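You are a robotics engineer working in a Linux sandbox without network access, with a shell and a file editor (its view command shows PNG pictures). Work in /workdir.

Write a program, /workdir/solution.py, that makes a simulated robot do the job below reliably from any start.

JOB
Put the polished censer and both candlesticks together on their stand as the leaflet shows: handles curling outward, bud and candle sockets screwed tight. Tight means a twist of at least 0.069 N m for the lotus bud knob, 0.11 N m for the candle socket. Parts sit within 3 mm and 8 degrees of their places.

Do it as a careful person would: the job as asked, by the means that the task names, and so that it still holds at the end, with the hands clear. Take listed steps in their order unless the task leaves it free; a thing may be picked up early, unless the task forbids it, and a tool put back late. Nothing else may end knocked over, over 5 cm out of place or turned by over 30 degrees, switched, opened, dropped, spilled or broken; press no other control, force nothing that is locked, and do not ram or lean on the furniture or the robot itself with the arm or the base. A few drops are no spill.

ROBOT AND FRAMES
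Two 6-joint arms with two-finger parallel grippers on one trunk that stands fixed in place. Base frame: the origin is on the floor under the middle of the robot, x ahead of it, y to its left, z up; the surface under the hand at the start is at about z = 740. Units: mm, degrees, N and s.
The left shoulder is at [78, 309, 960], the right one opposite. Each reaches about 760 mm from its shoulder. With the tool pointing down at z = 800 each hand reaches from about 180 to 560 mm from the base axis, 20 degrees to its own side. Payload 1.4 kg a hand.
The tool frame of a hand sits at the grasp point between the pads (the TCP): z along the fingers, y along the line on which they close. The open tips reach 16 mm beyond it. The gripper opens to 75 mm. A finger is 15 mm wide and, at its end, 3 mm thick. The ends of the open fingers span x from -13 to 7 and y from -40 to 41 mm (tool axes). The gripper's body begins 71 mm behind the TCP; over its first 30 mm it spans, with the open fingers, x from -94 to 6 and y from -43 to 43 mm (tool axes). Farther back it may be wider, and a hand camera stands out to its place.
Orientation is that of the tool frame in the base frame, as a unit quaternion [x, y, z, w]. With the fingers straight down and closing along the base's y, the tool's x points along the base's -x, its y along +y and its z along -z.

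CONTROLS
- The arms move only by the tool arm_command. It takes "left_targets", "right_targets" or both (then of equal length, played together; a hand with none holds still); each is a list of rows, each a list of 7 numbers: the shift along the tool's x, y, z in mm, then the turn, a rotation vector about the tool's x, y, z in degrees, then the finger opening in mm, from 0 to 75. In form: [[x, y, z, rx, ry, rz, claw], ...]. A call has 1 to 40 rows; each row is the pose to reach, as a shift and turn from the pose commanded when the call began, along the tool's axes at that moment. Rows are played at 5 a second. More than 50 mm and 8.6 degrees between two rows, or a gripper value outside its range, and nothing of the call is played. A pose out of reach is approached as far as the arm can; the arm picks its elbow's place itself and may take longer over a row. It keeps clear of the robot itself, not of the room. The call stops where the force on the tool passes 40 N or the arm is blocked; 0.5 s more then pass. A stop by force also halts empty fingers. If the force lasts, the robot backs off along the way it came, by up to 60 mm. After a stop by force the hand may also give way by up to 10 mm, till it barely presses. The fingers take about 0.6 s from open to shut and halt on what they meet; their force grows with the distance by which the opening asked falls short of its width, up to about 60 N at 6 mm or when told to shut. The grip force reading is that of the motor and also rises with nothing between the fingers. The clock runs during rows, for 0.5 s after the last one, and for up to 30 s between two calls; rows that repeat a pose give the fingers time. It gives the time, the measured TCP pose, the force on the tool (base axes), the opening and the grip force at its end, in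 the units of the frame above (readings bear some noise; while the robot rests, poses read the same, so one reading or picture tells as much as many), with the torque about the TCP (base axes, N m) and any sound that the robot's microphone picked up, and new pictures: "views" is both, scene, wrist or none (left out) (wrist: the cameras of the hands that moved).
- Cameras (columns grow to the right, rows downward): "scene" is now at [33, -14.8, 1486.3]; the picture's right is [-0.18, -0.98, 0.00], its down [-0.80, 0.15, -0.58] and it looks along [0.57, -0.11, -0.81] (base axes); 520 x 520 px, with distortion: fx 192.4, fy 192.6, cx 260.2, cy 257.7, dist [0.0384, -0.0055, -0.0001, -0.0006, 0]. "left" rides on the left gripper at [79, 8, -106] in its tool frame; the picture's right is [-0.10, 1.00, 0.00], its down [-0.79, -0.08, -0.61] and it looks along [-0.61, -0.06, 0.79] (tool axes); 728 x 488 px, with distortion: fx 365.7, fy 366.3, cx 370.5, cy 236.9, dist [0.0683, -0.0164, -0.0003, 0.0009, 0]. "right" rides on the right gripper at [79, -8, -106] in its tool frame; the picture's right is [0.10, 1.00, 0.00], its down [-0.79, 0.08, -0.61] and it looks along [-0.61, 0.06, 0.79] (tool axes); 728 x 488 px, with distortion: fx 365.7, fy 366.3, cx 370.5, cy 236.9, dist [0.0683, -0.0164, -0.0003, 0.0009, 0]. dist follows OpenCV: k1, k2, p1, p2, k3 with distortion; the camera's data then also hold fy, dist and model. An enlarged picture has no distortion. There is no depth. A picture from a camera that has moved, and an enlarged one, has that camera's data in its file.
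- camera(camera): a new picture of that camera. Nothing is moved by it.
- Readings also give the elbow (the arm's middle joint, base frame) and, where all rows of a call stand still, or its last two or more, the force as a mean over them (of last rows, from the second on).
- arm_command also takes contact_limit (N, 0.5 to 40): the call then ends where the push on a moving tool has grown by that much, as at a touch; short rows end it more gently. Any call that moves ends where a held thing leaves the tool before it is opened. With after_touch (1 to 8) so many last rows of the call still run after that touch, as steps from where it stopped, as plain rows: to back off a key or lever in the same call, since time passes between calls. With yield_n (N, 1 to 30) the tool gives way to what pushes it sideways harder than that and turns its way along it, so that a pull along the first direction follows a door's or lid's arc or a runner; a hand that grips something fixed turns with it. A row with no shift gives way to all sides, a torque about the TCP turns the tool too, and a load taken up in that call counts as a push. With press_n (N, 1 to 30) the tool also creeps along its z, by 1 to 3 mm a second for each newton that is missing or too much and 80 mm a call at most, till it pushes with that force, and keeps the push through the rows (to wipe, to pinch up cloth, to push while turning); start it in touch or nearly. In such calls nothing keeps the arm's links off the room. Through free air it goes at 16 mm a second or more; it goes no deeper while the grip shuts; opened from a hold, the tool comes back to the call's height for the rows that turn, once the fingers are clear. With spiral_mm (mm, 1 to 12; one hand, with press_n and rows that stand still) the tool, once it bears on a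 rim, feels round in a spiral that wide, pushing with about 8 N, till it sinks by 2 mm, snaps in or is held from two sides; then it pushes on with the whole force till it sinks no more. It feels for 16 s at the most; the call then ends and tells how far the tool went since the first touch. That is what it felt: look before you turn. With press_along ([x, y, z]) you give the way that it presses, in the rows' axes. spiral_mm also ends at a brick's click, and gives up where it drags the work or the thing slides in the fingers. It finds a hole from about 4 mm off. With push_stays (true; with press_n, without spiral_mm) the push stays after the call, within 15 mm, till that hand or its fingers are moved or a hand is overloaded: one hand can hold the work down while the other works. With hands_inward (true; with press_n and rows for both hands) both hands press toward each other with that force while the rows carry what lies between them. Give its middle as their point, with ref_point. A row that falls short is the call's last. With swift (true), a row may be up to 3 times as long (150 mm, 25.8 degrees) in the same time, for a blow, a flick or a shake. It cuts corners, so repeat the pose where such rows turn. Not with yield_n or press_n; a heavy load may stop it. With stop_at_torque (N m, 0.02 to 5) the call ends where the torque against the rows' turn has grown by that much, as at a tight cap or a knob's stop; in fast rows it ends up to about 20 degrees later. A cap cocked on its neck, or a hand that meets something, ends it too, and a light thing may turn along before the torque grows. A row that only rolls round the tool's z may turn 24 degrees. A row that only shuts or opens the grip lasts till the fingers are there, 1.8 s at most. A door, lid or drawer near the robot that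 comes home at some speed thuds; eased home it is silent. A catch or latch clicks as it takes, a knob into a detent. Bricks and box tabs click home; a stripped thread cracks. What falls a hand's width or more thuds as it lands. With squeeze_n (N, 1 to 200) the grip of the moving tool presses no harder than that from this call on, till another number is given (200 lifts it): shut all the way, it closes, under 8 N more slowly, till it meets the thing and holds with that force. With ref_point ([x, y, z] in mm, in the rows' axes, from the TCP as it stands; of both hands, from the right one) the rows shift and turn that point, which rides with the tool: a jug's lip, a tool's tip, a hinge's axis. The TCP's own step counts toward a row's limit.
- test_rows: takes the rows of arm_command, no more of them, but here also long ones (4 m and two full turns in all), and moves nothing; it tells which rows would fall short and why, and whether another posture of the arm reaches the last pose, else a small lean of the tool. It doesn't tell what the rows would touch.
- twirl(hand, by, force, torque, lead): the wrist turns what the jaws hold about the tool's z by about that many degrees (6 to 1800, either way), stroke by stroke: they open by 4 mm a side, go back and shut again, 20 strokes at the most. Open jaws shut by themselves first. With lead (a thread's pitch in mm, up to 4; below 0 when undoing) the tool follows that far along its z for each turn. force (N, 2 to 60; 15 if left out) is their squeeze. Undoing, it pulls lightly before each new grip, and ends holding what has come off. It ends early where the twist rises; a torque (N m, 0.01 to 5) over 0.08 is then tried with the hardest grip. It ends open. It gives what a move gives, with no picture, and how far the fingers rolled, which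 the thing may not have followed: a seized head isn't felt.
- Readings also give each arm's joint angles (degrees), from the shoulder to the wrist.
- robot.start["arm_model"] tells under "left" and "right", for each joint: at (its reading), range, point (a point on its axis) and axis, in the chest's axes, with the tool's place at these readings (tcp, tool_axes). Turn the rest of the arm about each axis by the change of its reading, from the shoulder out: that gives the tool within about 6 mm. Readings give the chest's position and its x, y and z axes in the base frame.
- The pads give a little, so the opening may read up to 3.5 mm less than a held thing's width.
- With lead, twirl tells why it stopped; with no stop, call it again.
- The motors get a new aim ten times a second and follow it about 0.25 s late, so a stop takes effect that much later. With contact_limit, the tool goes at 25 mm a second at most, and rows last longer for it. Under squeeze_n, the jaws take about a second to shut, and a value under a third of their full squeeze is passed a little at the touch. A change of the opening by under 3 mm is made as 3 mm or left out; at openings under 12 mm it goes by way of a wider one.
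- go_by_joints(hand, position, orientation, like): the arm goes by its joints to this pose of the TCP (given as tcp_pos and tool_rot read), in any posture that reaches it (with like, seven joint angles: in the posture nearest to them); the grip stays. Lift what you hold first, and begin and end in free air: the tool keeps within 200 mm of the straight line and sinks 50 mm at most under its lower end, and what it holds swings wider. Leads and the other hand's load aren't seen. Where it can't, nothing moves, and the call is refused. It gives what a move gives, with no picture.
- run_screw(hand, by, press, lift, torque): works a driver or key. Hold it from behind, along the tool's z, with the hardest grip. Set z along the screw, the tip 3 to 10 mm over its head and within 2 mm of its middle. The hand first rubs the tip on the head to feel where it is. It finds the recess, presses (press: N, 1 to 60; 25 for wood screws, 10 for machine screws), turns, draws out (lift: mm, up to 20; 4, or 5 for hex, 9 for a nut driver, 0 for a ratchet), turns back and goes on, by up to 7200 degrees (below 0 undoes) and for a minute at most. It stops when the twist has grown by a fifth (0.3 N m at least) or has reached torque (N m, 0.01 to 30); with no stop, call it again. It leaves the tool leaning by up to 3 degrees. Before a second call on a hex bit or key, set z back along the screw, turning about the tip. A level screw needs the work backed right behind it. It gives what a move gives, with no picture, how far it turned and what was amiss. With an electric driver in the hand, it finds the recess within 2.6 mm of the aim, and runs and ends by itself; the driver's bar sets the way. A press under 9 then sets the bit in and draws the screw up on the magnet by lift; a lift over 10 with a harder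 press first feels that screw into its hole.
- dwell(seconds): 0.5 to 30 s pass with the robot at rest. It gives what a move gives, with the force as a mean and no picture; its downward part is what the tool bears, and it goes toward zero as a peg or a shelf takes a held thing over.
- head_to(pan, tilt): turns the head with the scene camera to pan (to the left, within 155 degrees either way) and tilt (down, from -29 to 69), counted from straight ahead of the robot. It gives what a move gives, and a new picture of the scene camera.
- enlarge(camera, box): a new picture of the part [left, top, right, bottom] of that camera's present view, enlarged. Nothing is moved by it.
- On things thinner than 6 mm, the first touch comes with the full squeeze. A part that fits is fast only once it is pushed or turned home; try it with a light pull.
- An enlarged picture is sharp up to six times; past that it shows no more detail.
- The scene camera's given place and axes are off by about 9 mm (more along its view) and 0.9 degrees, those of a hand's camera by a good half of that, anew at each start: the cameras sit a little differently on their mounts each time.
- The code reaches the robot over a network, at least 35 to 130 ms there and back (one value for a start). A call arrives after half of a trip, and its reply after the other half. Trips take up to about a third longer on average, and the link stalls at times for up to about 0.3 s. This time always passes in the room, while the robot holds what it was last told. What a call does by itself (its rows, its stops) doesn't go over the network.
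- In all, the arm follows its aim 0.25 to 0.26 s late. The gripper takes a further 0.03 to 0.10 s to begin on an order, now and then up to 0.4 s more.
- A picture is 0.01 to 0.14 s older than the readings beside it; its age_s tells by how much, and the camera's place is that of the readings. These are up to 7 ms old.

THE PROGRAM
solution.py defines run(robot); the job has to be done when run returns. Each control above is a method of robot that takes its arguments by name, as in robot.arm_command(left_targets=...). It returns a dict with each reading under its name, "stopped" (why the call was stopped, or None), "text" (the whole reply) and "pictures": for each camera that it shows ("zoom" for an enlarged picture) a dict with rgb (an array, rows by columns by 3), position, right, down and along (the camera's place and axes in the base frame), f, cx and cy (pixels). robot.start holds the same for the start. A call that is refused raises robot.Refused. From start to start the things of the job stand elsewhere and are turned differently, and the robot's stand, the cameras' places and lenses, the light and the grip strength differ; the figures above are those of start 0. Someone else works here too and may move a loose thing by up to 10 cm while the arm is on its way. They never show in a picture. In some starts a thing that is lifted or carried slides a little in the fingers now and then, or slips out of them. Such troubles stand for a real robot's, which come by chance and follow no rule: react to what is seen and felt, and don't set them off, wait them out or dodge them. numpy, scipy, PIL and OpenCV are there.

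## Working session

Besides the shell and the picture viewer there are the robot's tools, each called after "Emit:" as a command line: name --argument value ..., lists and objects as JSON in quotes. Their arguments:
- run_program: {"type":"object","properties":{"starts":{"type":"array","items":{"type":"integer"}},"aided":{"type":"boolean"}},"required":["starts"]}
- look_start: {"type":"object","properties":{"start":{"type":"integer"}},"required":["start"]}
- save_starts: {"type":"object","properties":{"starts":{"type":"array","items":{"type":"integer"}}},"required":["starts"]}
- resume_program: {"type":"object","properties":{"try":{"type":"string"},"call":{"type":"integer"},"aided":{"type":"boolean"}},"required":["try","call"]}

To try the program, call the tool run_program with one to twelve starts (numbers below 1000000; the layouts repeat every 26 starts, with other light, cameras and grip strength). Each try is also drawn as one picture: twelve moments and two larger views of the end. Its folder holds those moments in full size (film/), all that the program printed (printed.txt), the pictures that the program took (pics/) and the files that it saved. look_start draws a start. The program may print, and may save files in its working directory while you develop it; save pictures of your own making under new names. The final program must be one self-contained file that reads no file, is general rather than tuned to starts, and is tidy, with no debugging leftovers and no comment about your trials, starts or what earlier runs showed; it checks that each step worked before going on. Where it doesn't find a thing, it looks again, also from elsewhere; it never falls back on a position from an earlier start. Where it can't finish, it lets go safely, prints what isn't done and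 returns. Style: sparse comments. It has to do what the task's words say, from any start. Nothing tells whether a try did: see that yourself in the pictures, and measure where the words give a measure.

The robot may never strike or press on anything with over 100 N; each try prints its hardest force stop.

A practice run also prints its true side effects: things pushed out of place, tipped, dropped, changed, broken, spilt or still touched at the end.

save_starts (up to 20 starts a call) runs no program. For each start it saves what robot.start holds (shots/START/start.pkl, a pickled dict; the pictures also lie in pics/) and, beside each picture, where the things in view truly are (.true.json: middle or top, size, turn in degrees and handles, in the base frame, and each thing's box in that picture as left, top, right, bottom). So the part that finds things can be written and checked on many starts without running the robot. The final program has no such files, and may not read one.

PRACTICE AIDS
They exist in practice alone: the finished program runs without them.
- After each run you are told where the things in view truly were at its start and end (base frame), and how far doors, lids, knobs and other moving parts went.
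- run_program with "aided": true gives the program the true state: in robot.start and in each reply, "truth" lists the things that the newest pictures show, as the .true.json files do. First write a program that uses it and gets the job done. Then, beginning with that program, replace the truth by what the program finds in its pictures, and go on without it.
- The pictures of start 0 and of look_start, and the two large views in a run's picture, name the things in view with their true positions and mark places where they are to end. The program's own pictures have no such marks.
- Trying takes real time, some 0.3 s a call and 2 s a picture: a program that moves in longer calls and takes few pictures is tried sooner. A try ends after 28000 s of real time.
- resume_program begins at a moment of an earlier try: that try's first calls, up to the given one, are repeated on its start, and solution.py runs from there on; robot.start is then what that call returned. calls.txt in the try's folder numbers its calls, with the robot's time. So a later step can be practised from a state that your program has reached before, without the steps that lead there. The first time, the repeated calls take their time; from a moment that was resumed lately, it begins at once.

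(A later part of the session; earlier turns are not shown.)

```bash
cd /workdir; cat src/d_arm.py
```

```text
# ---------------------------------------------------------------- arms

# Joints: azimuth, shoulder, elbow, wrist pitch, wrist yaw, roll.
LO, HI = np.array([-148, -88, 2, -88, -88, -118]), np.array([148, 118, 175, 88, 88, 118])
STIFFNESS = np.radians([80, 80, 80, 10, 10, 10])
# Friction as degrees of lag: without load, and for each N m that the joint bears.
FRICTION, LOAD_FRICTION = np.array([.34, .28, .2, .53, .62, .62]), np.array([0, .154, .137, .38, .73, .7])
MASS = dict(plinth=.2, bowl=.26, lid=.08, bud=.02, handle=.02, foot=.155, stem=.06, dish=.05, socket=.03)
UPPER, FORE, KINK, WRIST = 264, 252.25, 13.76, 74
TCP = shift(44, 0, 166.3)
ROOT = {hand: shift(60, 300 * side, 960) for hand, side in SIDE.items()}
WANDER = np.array([.7, .7, .7, .2, .2, .2])


def fk(hand, q):
    q = np.moveaxis(q, -1, 0)
    arm = ROOT[hand] @ rz(q[0]) @ shift(20) @ ry(q[1]) @ shift(z=UPPER) @ ry(q[2] - KINK) @ shift(z=FORE)
    return arm @ ry(q[3] + KINK) @ shift(z=WRIST) @ rx(q[4]) @ rz(q[5]) @ TCP


def ik(hand, T):
    """Joint angles for tool poses; NaN where they are out of reach."""
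    T = inv(ROOT[hand]) @ T @ inv(TCP)
    x, y, z = np.moveaxis(T[..., :3, 3], -1, 0)
    azimuth = np.arctan2(y, x)
    M = rz(-np.degrees(azimuth)) @ T
    pitch = np.arctan2(M[..., 0, 2], M[..., 2, 2]) % (2 * np.pi)
    r, z = np.hypot(x, y) - 20 - WRIST * np.sin(pitch), z - WRIST * np.cos(pitch)
    c = (r * r + z * z - UPPER ** 2 - FORE ** 2) / (2 * UPPER * FORE)
    bend = np.arccos(np.where(abs(c) < 1, c, np.nan))
    shoulder = np.arctan2(r, z) - np.arctan2(FORE * np.sin(bend), UPPER + FORE * c)
    elbow = bend + np.radians(KINK)
    return np.degrees(np.stack([azimuth, shoulder, elbow, pitch - shoulder - elbow,
                                -np.arcsin(M[..., 1, 2].clip(-1, 1)), np.arctan2(M[..., 1, 0], M[..., 1, 1])], -1))


def margin(q):
    return np.nan_to_num(np.minimum(q - LO, HI - q).min(-1), nan=-99)


def rates(function, x):
    """Derivatives of a pose, as nudges."""
    return between(function(x), np.array([function(x + d) for d in np.eye(len(x)) * .01])).T * 100


class Arm:
    """One arm with its friction, its sag and what the pictures have shown about its errors."""

    def __init__(self, robot, hand):
        self.robot, self.hand, self.side = robot, hand, SIDE[hand]
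        self.read(robot.start)
        self.aim, self.opening = self.q, 75
        self.held, self.grip = None, None
        axes = np.array([[-.0995 * self.side, .995, 0], [-.79, -.079 * self.side, -.608], [-.605, -.0605 * self.side, .794]])
        self.mount = pose([79, 8 * self.side, -106], Rotation.from_matrix(axes.T))
        # Offsets of the joints, of the arm's root and, for the present posture only, of the tool.
        self.errors, self.learnt_at = np.zeros(18), self.q
        self.cov = np.diag(np.r_[1.5, 1, 1, 4, 3, 3, 20, 14, 7, .6, .8, .8, WANDER] ** 2)

    def read(self, reply):
        a, s = reply[f'{self.hand}_joint angles'], -self.side
        q = np.array([s * a[0], a[1], a[3], a[4], s * (a[5] - 90), s * a[6]])
        J = rates(lambda x: fk(self.hand, x), q)[:3]
        miss = reply[f'{self.hand}_tcp_pos'] - fk(self.hand, q)[:3, 3]
        self.q = q + J.T @ np.linalg.solve(J @ J.T + 2 * np.eye(3), miss)
        self.gap, self.reply = reply[f'{self.hand}_finger_gap'], reply

    def true(self, q, errors=None):
        e = self.errors if errors is None else errors
        root = nudge(np.eye(4), e[6:12], ROOT[self.hand][:3, 3])
        return root @ fk(self.hand, q + e[:6]) @ nudge(np.eye(4), e[12:])

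    def solve(self, T):
        e = self.errors
        root = nudge(np.eye(4), e[6:12], ROOT[self.hand][:3, 3])
        return ik(self.hand, inv(root) @ T @ inv(nudge(np.eye(4), e[12:]))) - e[:6]

    @property
    def tool(self):
        return self.true(self.q)

    def bodies(self):
        T = self.tool
        return [Body(PALM_SHAPE, T)] + [Body(S, T @ shift(y=s * self.gap / 2)) for s, S in FINGER_SHAPES.items()]

    def camera(self):
        """The expected pose of the hand's camera, and its covariance."""
        kept = np.r_[np.ones(12), np.full(6, np.exp(-norm(self.q - self.learnt_at) / 25))]
        self.cov = self.cov * np.outer(kept, kept) + np.diag((1 - (kept * .98) ** 2) * np.r_[np.zeros(12), WANDER] ** 2)
        self.errors, self.learnt_at = self.errors * kept, self.q
        self.H = rates(lambda e: self.true(self.q, e) @ self.mount, self.errors)
        return self.tool @ self.mount, self.H @ self.cov @ self.H.T

    def learn(self, T, cov):
        """Takes over the camera's pose and covariance from a fit."""
        expected = self.H @ self.cov @ self.H.T
        gain = self.cov @ self.H.T @ inv(expected)
        for _ in range(3):
            self.errors = self.errors + gain @ between(self.tool @ self.mount, T)
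        self.cov = self.cov - gain @ (expected - cov) @ gain.T

    def fit_mount(self, picture):
        """Finds the camera's place on the hand from the outline of the open fingers."""
        view, found = View(picture), []
        fingers = [Body(Shape([finger_loft(s, self.gap)[1:]], None, step=.8, cell=1, crease=180), np.eye(4))
                   for s in (1, -1)]
        root = Body(Shape([slab([(55, 100, -110), (55, 100, -40)], -42)], None, step=20, cell=1), np.eye(4))
        for x, y in product((-7, 0, 7), repeat=2):
            view.T = self.mount @ shift(x, y)
            fit(view, fingers, [root], spread([4.5] * 3 + [.3] * 3), np.array([18, 10, 6, 4, 2.5, 2]) * view.f / 365)
            found.append((min(f.score for f in fingers), view.T))
        score, T = max(found, key=lambda pair: pair[0])
        if score > .5:
            self.mount = T
        return score > .5

    def drag(self, q):
        """By how much a command has to allow for weight, and for friction."""
        near = np.asarray(q)[..., None, :] + np.vstack([np.zeros(6), np.eye(6) * .1])
        T, upper, fore = fk(self.hand, near), np.radians(near[..., 1]), np.radians(near[..., 1] + near[..., 2] - KINK)
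        own = T[..., 2, :] @ (-44, 0, -110, 1) + 391 * np.cos(upper) + 128 * np.cos(fore)
        load = own * 0
        if self.held:
            load = MASS[self.held.kind] * T[..., 2, :] @ self.grip @ (0, 0, min(self.held.shape.mid[2], 28), 1)
        own, load = ((e[..., 1:] - e[..., :1]) * .00981 / np.radians(.1) for e in (own, load))
        return (.035 * own + load) / STIFFNESS, FRICTION + LOAD_FRICTION * abs(own + load)

    def sync(self):
        """Makes the present pose the commanded one."""
        q, s = (self.q + self.drag(self.q)[0]).clip(LO + 1, HI - 1), -self.side
        T = fk(self.hand, q)
        self.read(self.robot.go_by_joints(
            hand=self.hand, position=T[:3, 3].tolist(), orientation=Rotation.from_matrix(T[:3, :3]).as_quat().tolist(),
            like=[float(v) for v in (s * q[0], q[1], 0, q[2], q[3], 90 + s * q[4], s * q[5])]))
        self.aim = q

    def play(self, aims, **options):
        """Commands these joint angles, one row each."""
        aims = np.array([self.aim, *aims]).clip(LO + .5, HI - .5)
        step = between(fk(self.hand, aims[:-1]), fk(self.hand, aims[1:]))
        n = np.ceil(np.maximum(norm(step[:, :3], axis=1) / 44, norm(step[:, 3:], axis=1) / 7.8) + 1e-9).astype(int)
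        aims = np.concatenate([np.linspace(a, b, k + 1)[1:] for a, b, k in zip(aims, aims[1:], n)])
        for i in range(0, len(aims), 40):
            D = inv(fk(self.hand, self.aim)) @ fk(self.hand, aims[i:i + 40])
            rows = np.c_[between(np.eye(4), D), np.full(len(D), self.opening)]
            self.read(self.robot.arm_command(**{f'{self.hand}_targets': rows.tolist()}, **options))
            self.aim = aims[i:i + 40][-1]
            if self.reply['stopped']:
                why = self.reply['stopped']
                self.sync()
                raise Trouble(f'the {self.hand} arm stopped: {why}')

    def follow(self, path):
        """Goes through joint angles, leading each joint by its friction."""
        lead, aims = np.zeros(6), []
        for q, step, sag, friction in zip(path, np.diff([self.q, *path], axis=0), *self.drag(path)):
            lead = (lead + 6 * step).clip(-friction, friction)
            aims.append(q + lead + sag)
        self.play(aims)

    def rest(self, rows=1, **options):
        self.play([self.q + self.drag(self.q)[0]] * rows, **options)

    def solve_by(self, joints, T, offset):
        """Joint angles that bring a frame on the tool to T, its place before all, by these joints alone."""
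        q, weight = self.q.copy(), np.array([10, 10, 10, 1, 1, 1])
        for _ in range(3):
            J = rates(lambda x: self.true(x) @ offset, q)[:, joints] * weight[:, None]
            q[joints] += np.linalg.lstsq(J, between(self.true(q) @ offset, T) * weight, rcond=None)[0]
        return q

    def line_up(self, T, offset, tolerance, twist=2):
        """Sets the arm so that the shoulder alone will take a frame on the tool to T.

        Shoulder and elbow make no fine steps; the other joints do, by short pulses past their friction.
        """
        boost, way = np.zeros(6), np.zeros(6)
        for attempt in range(14):
            q = self.solve_by([0, 1, 3, 4, 5], T, offset)
            coarse = (abs(q - self.q) > [.25, 9, 9, 9, 9, twist]) & (attempt < 5)
            if not coarse.any():
                q = self.solve_by([1, 3, 4], T, offset)
            miss = (q - self.q) * [1, 0, 0, 1, 1, 1]
            wide = abs(miss) * norm(rates(lambda x: self.true(x) @ offset, q)[:3], axis=0)
            if not coarse.any() and norm(wide) < tolerance * max(1, attempt / 7):
                return True
            moving = coarse | ((wide > .6 * tolerance) & [False, False, False, True, True, False])
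            boost = np.where(np.sign(miss) == way, boost, -.12)
            before, way, (sag, friction) = self.q, np.sign(miss), self.drag(self.q)
            pulse = moving * (miss + way * (friction + boost))
            self.play([before + sag + pulse] * 2 + [before + sag + moving * miss])
            boost += moving * (.1 + .4 * abs(miss)).clip(0, .25) * ((self.q - before) * way < .4 * abs(miss))
        return False

    def lower(self, T, offset, pushes=2):
        """Lowers a frame on the tool to the height of T by the shoulder; returns how far it stays above."""
        down = np.eye(6)[1]
        rate = -rates(lambda x: self.true(x) @ offset, self.q)[2, 1]

        def above():
            return (self.tool @ offset - T)[2, 3]

        self.follow(self.q + np.outer([.4, .7, .9, 1, 1], down) * above() / rate)
        for _ in range(pushes):
            if above() > 1:
                self.play([self.aim + down * min(above() / rate, .35)] * 2)
        return above()

    def fingers(self, opening, squeeze=None):
        self.opening = float(np.clip(opening, 0, 75))
        self.rest(4, **({} if squeeze is None else {'squeeze_n': squeeze}))
```

```bash
cd /workdir; cat src/e_world.py
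```

```text
# ---------------------------------------------------------------- the work place

def finger_hull():
    z = np.r_[16, 14:-51:-4.]
    back = np.interp(z, [-50, -38, -13, 14, 16], [-95, -59, -29, -9.1, -4.6])
    front, outer = (np.interp(z, FINGER[:, 0], FINGER[:, i]) for i in (2, 4))
    grow = .06 * (16 - z)
    sides = np.full_like(z, 3.5), np.maximum(outer + 2 + grow, 4)
    return np.concatenate([np.c_[x, y, z] for x in (back - grow, (back + front) / 2, front + grow) for y in sides])


def box_hull(*spans):
    X = np.stack(np.meshgrid(*[np.linspace(a, b, int((b - a) / 22) + 2) for a, b in spans]), -1).reshape(-1, 3)
    return X[((X == X.min(0)) | (X == X.max(0))).any(1)]


FINGER_HULL = finger_hull()
HAND_HULL = np.r_[box_hull((-97, 8), (-50, 50), (-101, -71)), box_hull((-84, -4), (-40, 40), (-210, -120)),
                  box_hull((62, 95), (-22, 22), (-122, -92)), box_hull((10, 50), (-15, 15), (-130, -110))]


class Relief:
    """The height of whatever stands on the table."""
    CELL, CORNER, SIZE = 2, np.array([-200, -1000]), np.array([700, 1000])

    def __init__(self, things):
        height = np.full(self.SIZE, TABLE, np.float32)
        for thing in things:
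            X = apply(thing.T, thing.shape.skin)
            if thing.kind == 'leaflet':
                X = np.concatenate([X + d for d in product((-10, -6, 6, 10), (-10, -6, 6, 10), [10])])
            np.maximum.at(height, self.cells(X), X[:, 2])
        self.fine = cv2.dilate(height, np.ones((3, 3)))
        self.coarse = cv2.dilate(height, cv2.getStructuringElement(cv2.MORPH_ELLIPSE, (15, 15)))

    def cells(self, X):
        at = ((X[..., :2] - self.CORNER) / self.CELL).astype(np.int32).clip(0, self.SIZE - 1)
        return at[..., 0], at[..., 1]

    def above(self, X, height):
        return (X[..., 2] - height[self.cells(X)]).min(-1)

    def room(self, tools, gap):
        """The clearance under the fingers and under the rest of the hand."""
        X = FINGER_HULL + np.multiply.outer(gap, [[0, .5, 0]])
        return (self.above(apply(tools, np.concatenate([X, X * [1, -1, 1]], -2)), self.fine),
                self.above(apply(tools, HAND_HULL), self.coarse))


def parked(arm):
    return np.array([62. * arm.side, 0, 105, 70, 0, 0])


class Bench:
    """The things on the table, and the two arms that look at them and move among them."""

    def __init__(self, robot):
        self.robot, self.things, self.rng = robot, [], np.random.default_rng(0)
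        self.arms = [Arm(robot, hand) for hand in SIDE]
        self.scene_error, self.top = None, None

    def all(self, kind):
        return [t for t in self.things if t.kind == kind]

    def relief(self, without=()):
        return Relief([t for t in self.things if t not in without and all(t is not a.held for a in self.arms)])

    def on_top(self, X, border):
        return all(cv2.pointPolygonTest(self.top, (float(x), float(y)), True) > border for x, y in X[:, :2])

    def carry(self, thing, T):
        """Puts a thing at T, together with all that rests on it."""
        change = T @ inv(thing.T)
        for other in self.things:
            if thing in other.chain():
                other.T = change @ other.T

    def forget(self, thing):
        self.things = [t for t in self.things if thing not in t.chain()]

    # ------------------------------------------------------------ moving

    def travel(self, arm, goal):
        """Goes to these joint angles over everything on the table."""
        for other in self.arms:
            if other is not arm and norm(other.q - parked(other)) > 10:
                self.swing(other, parked(other))
        self.swing(arm, goal)

    def swing(self, arm, goal):
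        relief = self.relief()
        X = FINGER_HULL + [0, arm.gap / 2, 0]
        X = np.r_[X, X * [1, -1, 1], HAND_HULL]
        if arm.held:
            X = np.r_[X, apply(arm.grip, arm.held.shape.rough)]
        near = norm(between(arm.tool, arm.true(goal)) * [1, 1, 0, 2, 2, 2]) < 25
        for level in range(760, 1200, 15):
            via = []
            for q in arm.q, goal:
                rise = max(0, level - apply(arm.true(q), X)[:, 2].min())
                high = arm.solve(shift(z=rise) @ arm.true(q))
                if margin(high) < 0 or high[2] < min(q[2], 30) - .1:
                    high = (q + np.array([0, -1, 0, 1, 0, 0]) * rise / 7).clip(LO + 2, HI - 2)
                via.append(high)
            if near or relief.above(apply(arm.true(np.linspace(*via, 60)), X), relief.coarse).min() > 22:
                break
        corners = np.array([arm.q, *via, goal])
        steps = between(arm.true(corners[:-1]), arm.true(corners[1:]))
        effort = np.max([norm(steps[:, :3], axis=1) / 32, norm(steps[:, 3:], axis=1) / 6.5,
                         abs(np.diff(corners, axis=0)).max(1) / 6.5], 0) * [1.6, 1, 1.6] + 1e-3
        at = np.r_[0, np.cumsum(effort)]
        n = int(at[-1]) + 4
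        pace = np.cumsum(np.minimum(np.minimum(np.arange(n) + 1, n - np.arange(n)), 4) ** 1.5)
        arm.follow(np.array([np.interp(pace / pace[-1] * at[-1], at, joint) for joint in corners.T]).T)
        if abs(arm.q - goal).max() > 5:
            arm.sync()
            raise Trouble(f'the {arm.hand} arm did not get to its goal')

    def slide(self, arm, T, step=8):
        """Moves the tool along a straight line, slowing down at its end."""
        start = arm.tool
        d = between(start, T)
        n = int(max(norm(d[:3]), 2 * norm(d[3:])) / step * 1.5) + 2
        path = arm.solve(np.array([nudge(start, d * u) for u in 1 - np.linspace(1, 0, n + 1)[1:] ** 1.6]))
        if margin(path).min() < 0:
            raise Trouble(f'the {arm.hand} arm cannot reach that far')
        arm.follow(path)

    def withdraw(self, arm, rise):
        try:
            self.slide(arm, shift(z=rise) @ arm.tool, 12)
        except Trouble:
            up = np.array([0, -1, 0, 1, 0, 0]) * rise / 7
            arm.follow(np.linspace(arm.q, (arm.q + up).clip(LO + 1, HI - 1), int(rise / 10) + 3)[1:])

    # ------------------------------------------------------------ looking

    def scene_view(self, pan=0, tilt_down=55):
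        whole = View(self.robot.head_to(pan=pan, tilt=tilt_down)['pictures']['scene'])
        u = whole.project(np.array([(x, y, TABLE) for x in (170, 930) for y in (-620, 620)]))
        lo, hi = np.maximum(u.min(0), 0), np.minimum(u.max(0), whole.size)
        cuts = [np.linspace(a, b, int((b - a) / whole.f / .5) + 2) for a, b in zip(lo, hi)]
        boxes_ = [[max(x0 - 3, 0), max(y0 - 3, 0), x1 + 3, y1 + 3] for (x0, x1), (y0, y1) in
                  product(*[zip(c, c[1:]) for c in cuts])]
        return View(stitch([self.robot.enlarge(camera='scene', box=[min(int(v), 520) for v in box])['pictures']['zoom']
                            for box in boxes_]))

    def survey(self, pan=0):
        """Checks the known things with the scene camera and looks for the missing ones."""
        for arm in self.arms:
            if norm(arm.q - parked(arm)) > 10:
                self.swing(arm, parked(arm))
        view = self.scene_view(pan)
        given = view.T
        if self.scene_error is None:
            self.things = find(view, [])
            cov, scatter = spread([6, 6, 9, .9, .9, .9]), 15
        else:
            view.T, cov, scatter = given @ self.scene_error, spread([2, 2, 2, .2, .2, .2]), 2
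        known = [t for t in self.things if t.kind != 'leaflet']
        for thing in known:
            thing.cov = None if thing.base else level_cov(scatter, 3)
        fit(view, known, self.all('leaflet'), cov, (8, 4, 3, 3))
        self.scene_error = inv(given) @ view.T
        for thing in known:
            if thing.seen > 30 and not present(thing):
                self.forget(thing)
        self.things += find(view, self.things)
        blue = cv2.morphologyEx(view.mask('table'), cv2.MORPH_OPEN, np.ones((25, 25)))
        corners = [view.on_level(u, TABLE)[:2] for u in cv2.convexHull(cv2.findNonZero(blue))[:, 0]]
        self.top = np.array(corners, np.float32)
        return view

    def look(self, arm, focus=None):
        """Takes a picture, enlarged around the focus points if given, and fits the camera and the things to it."""
        T, cov = arm.camera()
        if focus is None:
            view = View(self.robot.camera(camera=arm.hand)['pictures'][arm.hand], T)
        else:
            view = View(self.robot.enlarge(camera=arm.hand, box=box_around(T, focus))['pictures']['zoom'], T)
        hand = arm.bodies()
        if arm.held:
            arm.held.T = arm.tool @ arm.grip
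            hand.append(arm.held)
        things = [t for t in self.things if t is not arm.held and t.kind != 'leaflet']
        for thing in things:
            thing.score = thing.seen = 0
        things = [t for t in things if len(outline(view, t, [], 20, view.f * .1).u)]
        view.trusted = False
        if not things:
            return view
        ahead = np.array([T[:3, 3] + 200 * T[:3, 2]])
        J = pixel_rates(view, Outline(ahead[[0, 0]], None, np.eye(2), None, None), T[:3, 3])
        if np.sqrt(np.diag(J @ cov @ J.T).max()) > view.f / 70:
            view.T = nudge(T, -search(view, things, hand, cov, T[:3, 3], self.rng))
        before = {t: t.T for t in things}
        for thing in things:
            thing.cov = level_cov(*PLAY.get(thing.kind, (.25, 1)) if thing.base else (1.3, 1.2))
        for body in hand:
            body.T = view.T @ inv(T) @ body.T
        cov = fit(view, things, hand + self.all('leaflet'), cov, np.array([14, 8, 4, 2.5, 2]) * (view.f / 365) ** .8)
        view.trusted = sum(t.seen * (t.score - .36) for t in things) > 20
        for thing in things:
            if not (view.trusted and (thing.base or present(thing))):
                thing.T = before[thing]
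        if view.trusted:
            arm.learn(view.T, cov)
        view.T = arm.tool @ arm.mount
        return view

    def look_at_held(self, arm, view, sigma):
        """Fits the held thing to the picture; sigma is how far it may have moved in the fingers."""
        thing, tool = arm.held, arm.tool
        thing.T = tool @ arm.grip
        stand_in = Body(thing.shape, thing.T)
        pivot = np.eye(6)
        pivot[:3, 3:] = np.radians(np.cross(thing.T[:3, 3] - apply(tool, PAD), np.eye(3)))
        stand_in.cov = pivot @ spread(sigma, tool) @ pivot.T
        others = [t for t in self.things if t is not thing] + arm.bodies()
        fit(view, [stand_in], others, reach=np.array([16, 9, 5, 3, 2]) * (view.f / 365) ** .8)
        thing.score, thing.seen, thing.contrast = stand_in.score, stand_in.seen, stand_in.contrast
        if thing.score > .3:
            thing.T, arm.grip = stand_in.T, inv(tool) @ stand_in.T
        return thing.score > .3

    def calibrate(self, arm):
        """Looks at the table from several postures till the arm's errors are known."""
        centre = np.median([t.centre for t in self.things], 0) - ROOT[arm.hand][:3, 3]
        toward, mounted, good = np.degrees(np.arctan2(centre[1], centre[0])), False, 0
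        relief = self.relief()
        for swing, reach, height, heading, lean in ((0, 240, 940, 0, 0), (12, 330, 910, -35, 8), (-8, 330, 900, 40, 8),
                                                    (5, 400, 890, 0, 22), (25, 260, 920, -20, 0),
                                                    (-20, 260, 930, 20, -5), (0, 200, 980, 0, -8)):
            T = shift(*ROOT[arm.hand][:2, 3]) @ rz(toward + swing * arm.side) @ shift(reach, 0, height)
            T = T @ rz(heading * arm.side) @ ry(180 - lean)
            if margin(arm.solve(T)) > 2 and min(relief.room(T, 75)) > 40:
                self.travel(arm, arm.solve(T))
                if not mounted:
                    mounted = arm.fit_mount(self.robot.enlarge(camera=arm.hand, box=[170, 130, 560, 390])['pictures']['zoom'])
                good += mounted and self.look(arm).trusted
                if good == 4:
                    break
        if good < 2:
            raise Trouble(f'the {arm.hand} arm could not be calibrated')


PAD = np.array([-2.5, 0, 9])
PLAY = {'plinth': (.3, .6), 'bowl': (.5, 1.2), 'lid': (.4, 1), 'foot': (.45, 1), 'handle': (.6, 3)}


def present(thing):
    return thing.score + .5 * thing.contrast > .55


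def box_around(camera, X):
    X = apply(inv(camera), X)
    u = 366 * X[:, :2] / X[:, 2:] + [367, 240]
    half = np.maximum(np.ptp(u, axis=0) / 2 + 25, [110, 75]).clip(0, [364, 244])
    mid = ((u.min(0) + u.max(0)) / 2).clip(half, [728, 488] - half)
    return [int(v) for v in (*(mid - half), *(mid + half))]
```

```bash
cd /workdir; cat src/f_plan.py src/g_job.py; cat dev/hooks.py dev/x1.py
```

```text
# ---------------------------------------------------------------- choosing grasps

# For each part: how low the fingertips reach on it, and its width for each heading of the hand.
GRASPS = {'plinth': (14.5, {0: 48, 90: 66}), 'bowl': (58.5, dict.fromkeys(range(0, 180, 15), 54)), 'lid': (7, {0: 56}),
          'bud': (3.5, {0: 20}), 'handle': (22, {0: 6, 180: 6}), 'foot': (42, {0: 6}), 'stem': (22, {0: 24}),
          'dish': (3.5, {0: 56}), 'socket': (8, {0: 23})}
SCREWED = {'bud': .069, 'socket': .11}
FINGERTIP = np.array([(6.1, 0, 14), (3.8, 0, 16), (-4.6, 0, 16), (-9.1, 0, 14)])
SPARE, STOPOVER = 14, 5


def symmetries(kind, step=15):
    return rz(np.arange(0, 360, step if kind in ROUND else 360 if kind == 'handle' else 180))


@cache
def grasps(kind):
    """Tool poses in the part's frame, by grasp and symmetric copy, and each grasp's width."""
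    floor, widths = GRASPS[kind]
    poses = []
    for heading, lean in product(widths, range(-135, 140, 5) if kind in ROUND & set(FALLEN) else range(-35, 55, 5)):
        G = rz(heading) @ ry(180 - lean) @ shift(*-PAD)
        poses.append(shift(z=floor - apply(G, FINGERTIP)[:, 2].min()) @ G)
    return symmetries(kind) @ np.array(poses)[:, None], np.repeat(list(widths.values()), len(poses) // len(widths))


def tool_costs(arm, tools, width, relief, rise):
    """How awkward each tool pose is to reach from above; infinite where it cannot be done."""
    costs = np.full(tools.shape[:-2], np.inf)
    at = np.nonzero((tools[..., 2, 2] < -.6) & (abs(tools[..., 2, 1]) < .3))
    T, width = tools[at], np.broadcast_to(width, costs.shape)[at]
    q = arm.solve(np.array([T, shift(z=rise) @ T]))
    room, bend = margin(q).min(0), np.nan_to_num(q[..., 2]).min(0) - KINK
    ok = (room > 3) & (bend > 14)
    T, q, width, at = T[ok], q[0, ok], width[ok], tuple(i[ok] for i in at)
    lean = np.degrees(np.arctan2(-T[:, 2, 0], -T[:, 2, 2]))
    cost = ((np.maximum(14 - room[ok], 0) / 6) ** 2 + (np.maximum(50 - bend[ok], 0) / 18) ** 2 + (q[:, 4] / 50) ** 2
            + (q[:, 5] / 110) ** 2 + ((lean - 12) / 30) ** 2 + (T[:, 2, 1] / .2) ** 2)
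    if len(T):
        fingers, hand = relief.room(T, np.minimum(width + SPARE, 75))
        wide = relief.room(T, width + SPARE + 10)[0]
        shut = relief.room(T, width)[0]
        cost += (np.maximum(25 - hand, 0) / 12) ** 2 + 2 * (wide < 1.5)
        costs[at] = np.where((np.minimum(fingers, shut) > 1.5) & (hand > 8), cost, np.inf)
    return costs


def headroom(kind, T):
    """How far above its grasp the hand is clear of a part."""
    return 25 if tilt(T) > 45 else SHAPES[kind].hi[2] - GRASPS[kind][0] + 16


def site_costs(bench, kind, T, relief, rise=None):
    """Costs of a part at T by arm, grasp and copy."""
    G, widths = grasps(kind)
    return np.array([tool_costs(arm, T @ G, widths[:, None], relief, rise or headroom(kind, T)) for arm in bench.arms])


def for_turning(costs):
    """Costs of the copies of a grasp as the middle of a stroke."""
    return np.mean([np.roll(costs, k, -1) for k in range(-2, 3)], 0)


def forgiving(costs):
    """Costs of setting a small part down, which may be done with the part a little aslant."""
    padded = np.pad(costs, [(0, 0)] * (costs.ndim - 1) + [(3, 3)], constant_values=np.inf)
    return np.min([padded[..., 3 + k:3 + k + costs.shape[-1]] + .3 * k * k for k in range(-3, 4)], 0)


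def free_places(bench, kind, relief, barred, lying):
    """Poses in which a part could be set down on the table."""
    shape, places = SHAPES[kind], []
    radius = norm(shape.corners[:, :2], axis=1).max() + 12
    disc = radius * np.array([(0, 0, 0)] + [(r * np.cos(a), r * np.sin(a), 0) for r in (.5, 1) for a in np.arange(12) * .52])
    for x, y in product(np.arange(150, 600, 30), np.arange(-540, 541, 30)):
        X = disc + (x, y, TABLE)
        if relief.above(X, relief.coarse) > -1 and bench.on_top(X[:1], radius + 25) and not barred(kind, X[0]):
            places.append(shift(x, y))
    ways = rz(np.arange(0, 360, 30)) @ FALLEN[kind][0] if lying else rz([0] if kind in ROUND else np.arange(0, 180, 30))
    poses = [resting(kind, P @ R @ shift(*-shape.mid)) for P in places for R in ways]
    return [poses[i] for i in bench.rng.permutation(len(poses))[:220]]


Move = namedtuple('Move', 'cost arm tool width place')


def route(bench, thing, goal, barred, stops=2):
    """The first move of the best way to take a part to a goal, given as costs by arm and grasp.

    Without a goal, any free place on the table will do, upright if possible.
    """
    kind, relief = thing.kind, bench.relief([thing])
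    start = site_costs(bench, kind, thing.T, relief)
    G, widths = grasps(kind)

    def move(total, place=None):
        a, g = np.unravel_index(total.argmin(), total.shape)
        return Move(total[a, g], bench.arms[a], G[g, start[a, g].argmin()], widths[g], place)

    take = start.min(-1)
    best = move(take + (np.inf if goal is None else goal))
    if best.cost < STOPOVER + 2 or kind == 'handle' or not stops or np.isinf(take.min()):
        return best
    small = kind in ROUND & set(FALLEN)
    places = free_places(bench, kind, relief, barred, False)
    there = np.array([site_costs(bench, kind, T, relief).min(-1) for T in places]).reshape(-1, *take.shape)
    put = forgiving(there) if small else there
    onward = STOPOVER + (there + (0 if goal is None else goal)).min((1, 2))
    if small and np.isinf((take + put + onward[:, None, None]).min(initial=np.inf)):
        more = free_places(bench, kind, relief, barred, True)
        lying = np.array([site_costs(bench, kind, T, relief).min(-1) for T in more]).reshape(-1, *take.shape)
        then = (put + onward[:, None, None]).min(0, initial=np.inf)
        places, put = more, lying
        onward = STOPOVER + (lying + then).min((1, 2), initial=50)
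    if places:
        totals = take + put + onward[:, None, None]
        i = totals.min((1, 2)).argmin()
        if totals[i].min() < best.cost:
            best = move(totals[i], places[i])
    return best
# ---------------------------------------------------------------- handling parts

def pick(bench, thing, move):
    arm, kind = move.arm, thing.kind
    rise = headroom(kind, thing.T)

    def grasp():
        if not (bench.look(arm).trusted and present(thing)):
            raise Lost(f'the {kind} is not where it was')
        return thing.T @ move.tool

    arm.opening = min(move.width + SPARE, 75)
    bench.travel(arm, arm.solve(shift(z=rise) @ thing.T @ move.tool))
    bench.slide(arm, shift(z=7) @ grasp())
    T = grasp()
    arm.line_up(T @ shift(*PAD), shift(*PAD), 1, 2)
    arm.lower(T, np.eye(4))
    T = grasp()
    arm.fingers(0, 200)
    note('picked', kind, between(T, arm.tool), arm.gap, move.width)
    if not -5 < arm.gap - move.width < 3:
        raise Lost(f'the {kind} is not between the fingers')
    pad = apply(inv(T) @ arm.tool, PAD) - PAD
    arm.held, arm.grip, thing.base = thing, shift(-pad[0], 0, -pad[2]) @ inv(move.tool), None
    bench.withdraw(arm, 30)
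    check_held(bench, arm, bench.look(arm), (1.5, .4, 1.5, 1, 4, 1))


def check_held(bench, arm, view, sigma):
    if arm.gap < 2 or not bench.look_at_held(arm, view, sigma):
        raise Lost(f'the {arm.held.kind} has left the fingers')


def release(bench, arm, rise):
    thing, arm.held = arm.held, None
    arm.rest(2)
    arm.fingers(arm.gap + SPARE)
    bench.withdraw(arm, rise)
    return thing


def best_turn(bench, arm, T, rise, turning=False):
    """The symmetric copy of the held part's goal pose that suits the arm best."""
    thing = arm.held
    poses = T @ symmetries(thing.kind)
    costs = tool_costs(arm, poses @ inv(arm.grip), arm.gap, bench.relief(), rise)
    costs = for_turning(costs) if turning else costs
    if np.isinf(costs.min()):
        raise Trouble(f'the {thing.kind} cannot be put there as it is held')
    return poses[costs.argmin()]


def insert(bench, arm, seat):
    """Brings the held part over its seat, lines it up and lowers it till it sits."""
    thing, base, depth = arm.held, seat.base, seat.depth
    place = inv(base.T) @ best_turn(bench, arm, base.T @ seat.T, depth + 25, thing.kind in SCREWED)

    def goal(height):
        return shift(z=height) @ base.T @ place

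    def measure(focus=None):
        view = bench.look(arm, focus)
        if focus is None and not (view.trusted and present(base)):
            raise Lost(f'the {base.kind} is not where it was')
        check_held(bench, arm, view, (.6, .3, .6, .5, 2, .5))

    def off(height):
        return between(goal(height), arm.tool @ arm.grip)

    bench.travel(arm, arm.solve(goal(depth + 25) @ inv(arm.grip)))
    measure()
    for attempt in range(5):
        bench.slide(arm, goal(depth + 6) @ inv(arm.grip), 5)
        for _ in range(3):
            measure()
            note('over', off(depth))
            before = arm.tool @ arm.grip
            arm.line_up(goal(depth), arm.grip, .35, 5 if thing.kind in ROUND else .4)
            if norm(between(before, arm.tool @ arm.grip)[:3]) < 1.5:
                break
        note('trimmed', arm.solve_by([1, 3, 4], goal(depth), arm.grip) - arm.q)
        arm.lower(goal(depth - 4), arm.grip)
        note('entry', off(depth))
        measure()
        note('entry', off(depth))
        if thing.kind in SCREWED:
            break
        if off(depth)[2] < -2:
            bench.slide(arm, goal(-2) @ inv(arm.grip), 4)
            arm.lower(goal(-3), arm.grip, 1)
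            note('seated', off(0))
            if off(0)[2] < 2:
                break
        bench.slide(arm, goal(depth + 20) @ inv(arm.grip))
    else:
        raise Trouble(f'the {thing.kind} does not go in')
    thing.T, thing.base = goal(0), base


class Lost(Trouble):
    """A thing is not where it is thought to be."""


Seat = namedtuple('Seat', 'base T depth')
STEPS = [('plinth', 'stand', [shift(z=19)], 6), ('bowl', 'plinth', [shift(z=15)], 7), ('lid', 'bowl', [shift(z=62.8)], 6),
         ('bud', 'lid', [shift(z=27.4)], 9.2), ('handle', 'bowl', [rz(a) @ shift(EAR, 0, 41.3) for a in (0, 180)], 12),
         ('foot', 'stand', [shift(x, 0, 19) for x in (-RECESS, RECESS)], 6), ('stem', 'foot', [shift(z=33.3)], 75.2),
         ('dish', 'foot', [shift(z=88.3)], 20.2), ('socket', 'foot', [shift(z=98.3)], 10.2)]


def seated(thing):
    return thing.chain()[-1].kind == 'stand'


def open_seats(bench, kind):
    _, base_kind, places, depth = next(step for step in STEPS if step[0] == kind)
    return [Seat(base, T, depth) for base in bench.all(base_kind) if seated(base) for T in places
            if not any(t.base is base and norm((t.T - base.T @ T)[:3, 3]) < 15 for t in bench.all(kind))]


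def seat_costs(bench, kind, seat):
    costs = site_costs(bench, kind, seat.base.T @ seat.T, bench.relief(), seat.depth + 25)
    return 2 * (for_turning(costs) if kind in SCREWED else costs).min(-1)


def set_down(bench, arm, place):
    thing, relief = arm.held, bench.relief()
    about = thing.shape.mid
    spins = symmetries(thing.kind)
    leans = np.arange(-15, 16, 5) if thing.kind in ROUND & set(FALLEN) and tilt(place) < 45 else np.zeros(1)
    tools = place @ spins[:, None] @ inv(arm.grip) @ shift(*PAD) @ ry(leans) @ shift(*-PAD)
    lowest = apply(tools @ arm.grip, thing.shape.corners)[..., 2].min(-1)
    tools = shift(z=TABLE - lowest) @ tools
    costs = tool_costs(arm, tools, arm.gap, relief, 25) + .3 * (leans / 5) ** 2
    if np.isinf(costs.min()):
        raise Trouble(f'the {thing.kind} cannot be set down as it is held')
    i, j = np.unravel_index(costs.argmin(), costs.shape)
    bench.travel(arm, arm.solve(shift(z=25) @ tools[i, j]))
    bench.look(arm)
    bench.slide(arm, shift(z=5) @ tools[i, j], 6)
    arm.lower(shift(z=-2) @ tools[i, j], np.eye(4))
    note('set down', between(tools[i, j], arm.tool), leans[j])
    thing.T = shift(*(arm.tool @ arm.grip - tools[i, j] @ arm.grip)[:2, 3]) @ place @ spins[i]
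    release(bench, arm, headroom(thing.kind, thing.T))


def near_stand(bench):
    stand = bench.all('stand')[0]

    def barred(kind, X):
        return (abs(apply(inv(stand.T), X)[:2]) < np.array([155, 48]) + (110 if kind == 'foot' else 60)).all()
    return barred


def bring(bench, kind):
    """Takes a part of this kind one move nearer to its seat; returns the arm if it now holds the part there."""
    options = []
    for seat in open_seats(bench, kind):
        goal = seat_costs(bench, kind, seat)
        options += [(route(bench, t, goal, near_stand(bench), 0), t, seat, goal) for t in bench.all(kind) if not seated(t)]
    if not options:
        raise Lost(f'no {kind} is to be seen')
    if min(move.cost for move, *_ in options) > STOPOVER + 2:
        options = [(route(bench, t, goal, near_stand(bench)), t, seat, goal) for _, t, seat, goal in options]
    move, thing, seat, _ = min(options, key=lambda option: option[0].cost)
    if np.isinf(move.cost):
        raise Trouble(f'the {kind} is out of reach')
    note('bring', kind, move.arm.hand, move.cost, thing.centre, None if move.place is None else move.place[:3, 3])
    pick(bench, thing, move)
    if move.place is not None:
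        set_down(bench, move.arm, move.place)
        return None
    insert(bench, move.arm, seat)
    return move.arm
# ---- dev hooks
import sys,pickle,time,os
sys.path.insert(0,'/workdir/dev')
from PIL import Image
np.set_printoptions(precision=2,suppress=True,linewidth=200)
class _Rec:
    def __init__(s,robot): s._r=robot;s.start=robot.start;s.Refused=robot.Refused;s.n=0;s.last=robot.start;s.truth=robot.start.get('truth');s.t=0
    def __getattr__(s,name):
        def f(**k):
            r=getattr(s._r,name)(**k);s.n+=1;s.last=r;s.t=r.get('time',s.t)
            if r.get('truth'): s.truth=r['truth']
            for l in r['text'].split('\n'):
                if any(w in l.lower() for w in('sound','heard','click','thud','crack','short','slid')): note('TEXT',l[:200])
            return r
        return f
_R=None;_log=open('log.txt','w',buffering=1)
def note(*a):
    print(f'[{_R.n} {_R.t:.0f}s]',*[f'{x:.2f}' if isinstance(x,float) else x for x in a],file=_log)
def _kind(t): return {'knob':'bud'}.get(t['name'].split()[-1],t['name'].split()[-1])
def truth_of(kind): return [(t['centre'],t['yaw'],t['tilt']) for t in _R.truth or () if _kind(t)==kind]
def _overlay(view,bodies,others,name):
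    im=view.rgb.copy()
    for b in bodies:
        l=outline(view,b,[*bodies,*others],1500)
        for p in l.u[::2]: cv2.circle(im,tuple(int(v) for v in np.round(p*16)),7,(255,0,255),-1,cv2.LINE_AA,4)
    Image.fromarray(im).save(name,quality=90)
_look=Bench.look
def _look2(self,arm,focus=None):
    T0=arm.tool;v=_look(self,arm,focus);seen=[t for t in self.things if t.seen>0 and t is not arm.held and t.kind!='leaflet']
    note('look',arm.hand,v.trusted,'d',between(T0,arm.tool).round(1),' '.join(f'{t.kind[:4]}{t.score:.2f}/{t.contrast:.1f}' for t in seen if t.seen>150))
    _overlay(v,seen,arm.bodies()+([arm.held] if arm.held else []),f'o{_R.n:04d}.jpg')
    return v
Bench.look=_look2
_held=Bench.look_at_held
def _held2(self,arm,view,sigma):
    g=arm.grip;ok=_held(self,arm,view,sigma);t=arm.held
    note('held',t.kind,f'{t.score:.2f}/{t.contrast:.1f} seen {t.seen:.0f} gap {arm.gap} d',between(g,arm.grip).round(2))
    _overlay(view,[x for x in self.things if x.seen>0 and x.kind!='leaflet'],arm.bodies(),f'o{_R.n:04d}.jpg')
    return ok
Bench.look_at_held=_held2
def record(robot):
    global _R
    _R=_Rec(robot);return _R
def save_state(bench,name):
    ts=bench.things
    d=dict(n=_R.n,things=[(t.kind,t.T,ts.index(t.base) if t.base else None,{k:v for k,v in vars(t).items() if k in('tight',)}) for t in ts],
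           arms=[{k:(ts.index(v) if isinstance(v,Thing) else v) for k,v in vars(a).items() if k not in('robot','reply')} for a in bench.arms],
           bench={k:v for k,v in vars(bench).items() if k not in('robot','things','arms')})
    pickle.dump(d,open(f'state_{name}.pkl','wb'));note('STATE',name)
def load_state(robot,path):
    d=pickle.load(open(path,'rb'));_R.n=d['n'];b=Bench.__new__(Bench);vars(b).update(d['bench']);b.robot=robot
    b.things=[Thing(k,T) for k,T,_,_ in d['things']]
    for t,(_,_,i,x) in zip(b.things,d['things']): t.base=None if i is None else b.things[i];vars(t).update(x)
    b.arms=[]
    for x in d['arms']:
        a=Arm.__new__(Arm);vars(a).update(x);a.robot=robot;a.held=None if a.held is None else b.things[a.held];b.arms.append(a)
    return b
_play=Arm.play;_pl=open('plays.pkl','wb')
def _play2(self,aims,**k):
    q0,a0=self.q,self.aim
    try: _play(self,aims,**k)
    finally:
        pickle.dump(dict(n=_R.n,hand=self.hand,q0=q0,a0=a0,aims=np.array(aims),q=self.q,held=self.held and self.held.kind,grip=self.grip,by=[sys._getframe(i).f_code.co_name for i in(1,2,3)],tag=getattr(self,'tag',None),force=self.reply[self.hand+'_force'],torque=self.reply[self.hand+'_torque'],gap=self.gap),_pl);_pl.flush()
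Arm.play=_play2
def run(robot):
    robot=record(robot);B=Bench(robot)
    for a in B.arms: B.swing(a,parked(a));a.sync()
    v=B.survey();_overlay(v,B.things,[],'survey.jpg');note([t.kind for t in B.things])
    for a in B.arms: B.calibrate(a);note(a.hand,a.errors)
    save_state(B,'cal')
    for kind in('plinth','bowl','lid','foot','stem','dish'):
        arm=None
        while arm is None: arm=bring(B,kind)
        t=release(B,arm,headroom(kind,np.eye(4)));B.look(arm);note('DONE',kind,t.score,t.centre,truth_of(kind))
        save_state(B,kind)
```

```bash
cd /workdir; cat runs/024_start9/log.txt | cut -c1-220; ls runs/024_start9 | head -50
```

```text
[13 9s] ['leaflet', 'block', 'stand', 'handle', 'handle', 'stem', 'plinth', 'dish', 'bud', 'foot', 'stem', 'lid', 'dish', 'bowl', 'foot', 'socket', 'socket']
[16 17s] look left True d [-18.7  11.6   4.   -0.8   3.7   0.2] bloc0.65/0.9 stan0.85/0.5 hand0.66/0.9 plin0.75/0.7 stem0.75/0.8 lid0.77/1.0 dish0.76/0.7 foot0.80/0.5 sock0.68/0.9 sock0.61/1.0
[18 21s] look left True d [-1.8  0.  -0.4  0.2  0.4 -0.4] bloc0.70/1.0 stan0.76/1.0 hand0.60/1.0 hand0.52/0.7 plin0.71/0.8 sock0.65/0.8 sock0.70/1.0
[20 25s] look left True d [ 0.6  0.8 -1.7  0.1 -0.2  0.4] bloc0.71/0.9 stan0.82/0.6 stem0.77/1.0 plin0.66/0.9 dish0.72/0.7 dish0.80/0.7
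[22 27s] look left True d [-1.5 -0.4  0.1  0.2  0.2 -0.6] bloc0.83/0.6 stan0.85/1.0 hand0.56/0.8 stem0.62/1.0 plin0.77/0.9 dish0.70/0.7
[22 27s] left [ 0.31  0.51  0.42  2.31  1.94  0.53 -7.37 10.9   5.24  0.09  0.08  0.08  0.56 -0.35  0.06  0.05  0.12  0.29]
[26 36s] look right True d [-17.1   1.6   1.8  -1.   -1.2   0.2] stan0.80/0.7 stem0.83/1.0 dish0.65/0.7 foot0.91/0.8 lid0.76/1.0 sock0.61/0.9
[28 40s] look right True d [-0.3  0.8 -0.4 -0.2  0.5  0.3] stan0.81/0.6 plin0.55/0.6 dish0.72/0.7 sock0.73/1.0
[30 44s] look right True d [ 0.4 -0.2 -2.1 -0.6 -0.1 -0.5] stan0.74/0.9 plin0.63/0.7 foot0.88/0.9 lid0.77/1.0 dish0.62/0.7 sock0.73/0.9 sock0.71/1.0
[32 47s] look right True d [-0.8  0.3 -0.1 -0.1 -0.   0.5] stan0.82/0.5 plin0.65/0.7 dish0.74/0.7 stem0.64/0.7 dish0.63/0.7 foot0.84/1.0 sock0.69/0.9
[32 47s] right [  0.62   0.58   0.09  -0.09   1.16   0.5  -17.41   2.29   2.4   -0.23  -0.64   0.16   0.29   0.26   0.29   0.08   0.08  -0.18]
[32 47s] STATE cal
[32 47s] bring plinth left 0.75 [565.26 151.9  750.94] None
[35 58s] look left True d [ 0.4  0.5 -0.2 -0.1 -0.   0.2] plin0.74/0.8 bud0.69/1.0
[37 60s] look left True d [-0.   0.3 -0.4  0.   0.1  0. ] plin0.75/0.8 bud0.68/1.0
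[42 65s] look left True d [0.2 0.3 0.1 0.  0.  0. ] plin0.78/0.8 bud0.67/1.0
[43 67s] picked plinth [-0.37  0.33  0.79  0.51  0.44  0.06] 47.60 48
[45 69s] look left True d [-0.3  0.1 -0.1  0.  -0.   0. ] bud0.64/0.6
[45 69s] held plinth 0.69/0.8 seen 1744 gap 47.6 d [-0.74 -0.2  -0.81 -0.15 -0.61  0.34]
[47 72s] look left True d [ 2.4  1.6 -2.7  0.8  0.   0.4] stan0.79/0.9 dish0.24/0.5 bud0.79/1.0 lid0.72/1.0 sock0.68/0.8
[47 72s] held plinth 0.72/0.7 seen 1714 gap 47.6 d [ 0.04  0.14 -0.24 -0.08 -0.11  0.03]
[49 75s] look left True d [ 0.2 -0.   1.  -0.1  0.   0.1] stan0.82/0.8 sock0.71/0.7
[49 75s] held plinth 0.72/0.7 seen 1711 gap 47.6 d [ 0.14  0.05 -0.22  0.06  0.12  0.07]
[49 75s] over [ 1.23 -1.42  7.64 -0.2  -0.1  -0.03]
[53 79s] look left True d [-0.1 -0.2 -0.3 -0.   0.  -0. ] stan0.82/0.8 lid0.79/1.0 sock0.73/0.7
[53 79s] held plinth 0.73/0.7 seen 1712 gap 47.6 d [ 0.02 -0.03 -0.06  0.06 -0.03 -0.  ]
[53 79s] over [ 3.25 -2.81  8.22 -0.55 -0.5  -0.1 ]
[54 80s] trimmed [ 0.    1.2   0.    0.05 -0.02  0.  ]
[55 82s] entry [-0.56  0.32 -3.88  0.27  0.73 -0.04]
[56 82s] look left True d [ 0.  -0.3  0.4 -0.1 -0.  -0. ] stan0.85/0.7 sock0.70/0.7
[56 82s] held plinth 0.77/0.7 seen 1716 gap 47.6 d [-0.21 -0.01  0.2   0.03 -0.15 -0.03]
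[56 82s] entry [-0.3  -0.82 -3.59  0.03  0.73 -0.06]
[59 86s] seated [ 0.71  0.04 -1.07 -0.09  0.2   0.06]
[63 90s] look left True d [-0.6 -0.1 -0.8  0.1 -0.  -0.1] stan0.85/0.8 plin0.76/0.8 lid0.77/1.0 sock0.67/0.8
[63 90s] DONE plinth 0.76 [387.74  74.1  770.14] [([407.0, 67.0, 769.0], 100.0, 0)]
[63 90s] STATE plinth
[63 90s] bring bowl right 0.41 [ 307.82 -362.9   774.39] None
[66 100s] look right True d [-3.  -0.5  0.2  0.6 -0.  -0.4] bloc0.73/0.6 stan0.74/0.6 stem0.62/1.0 plin0.65/0.3 dish0.58/0.7 foot0.74/1.0 lid0.79/0.9 bowl0.03/0.0
calls.txt
film
film.png
log.txt
o0016.jpg
o0018.jpg
o0020.jpg
o0022.jpg
o0026.jpg
o0028.jpg
o0030.jpg
o0032.jpg
o0035.jpg
o0037.jpg
o0042.jpg
o0045.jpg
o0047.jpg
o0049.jpg
o0053.jpg
o0056.jpg
o0063.jpg
o0066.jpg
pics
plays.pkl
printed.txt
solution.py
state_cal.pkl
state_plinth.pkl
survey.jpg
```

View /workdir/runs/024_start9/survey.jpg

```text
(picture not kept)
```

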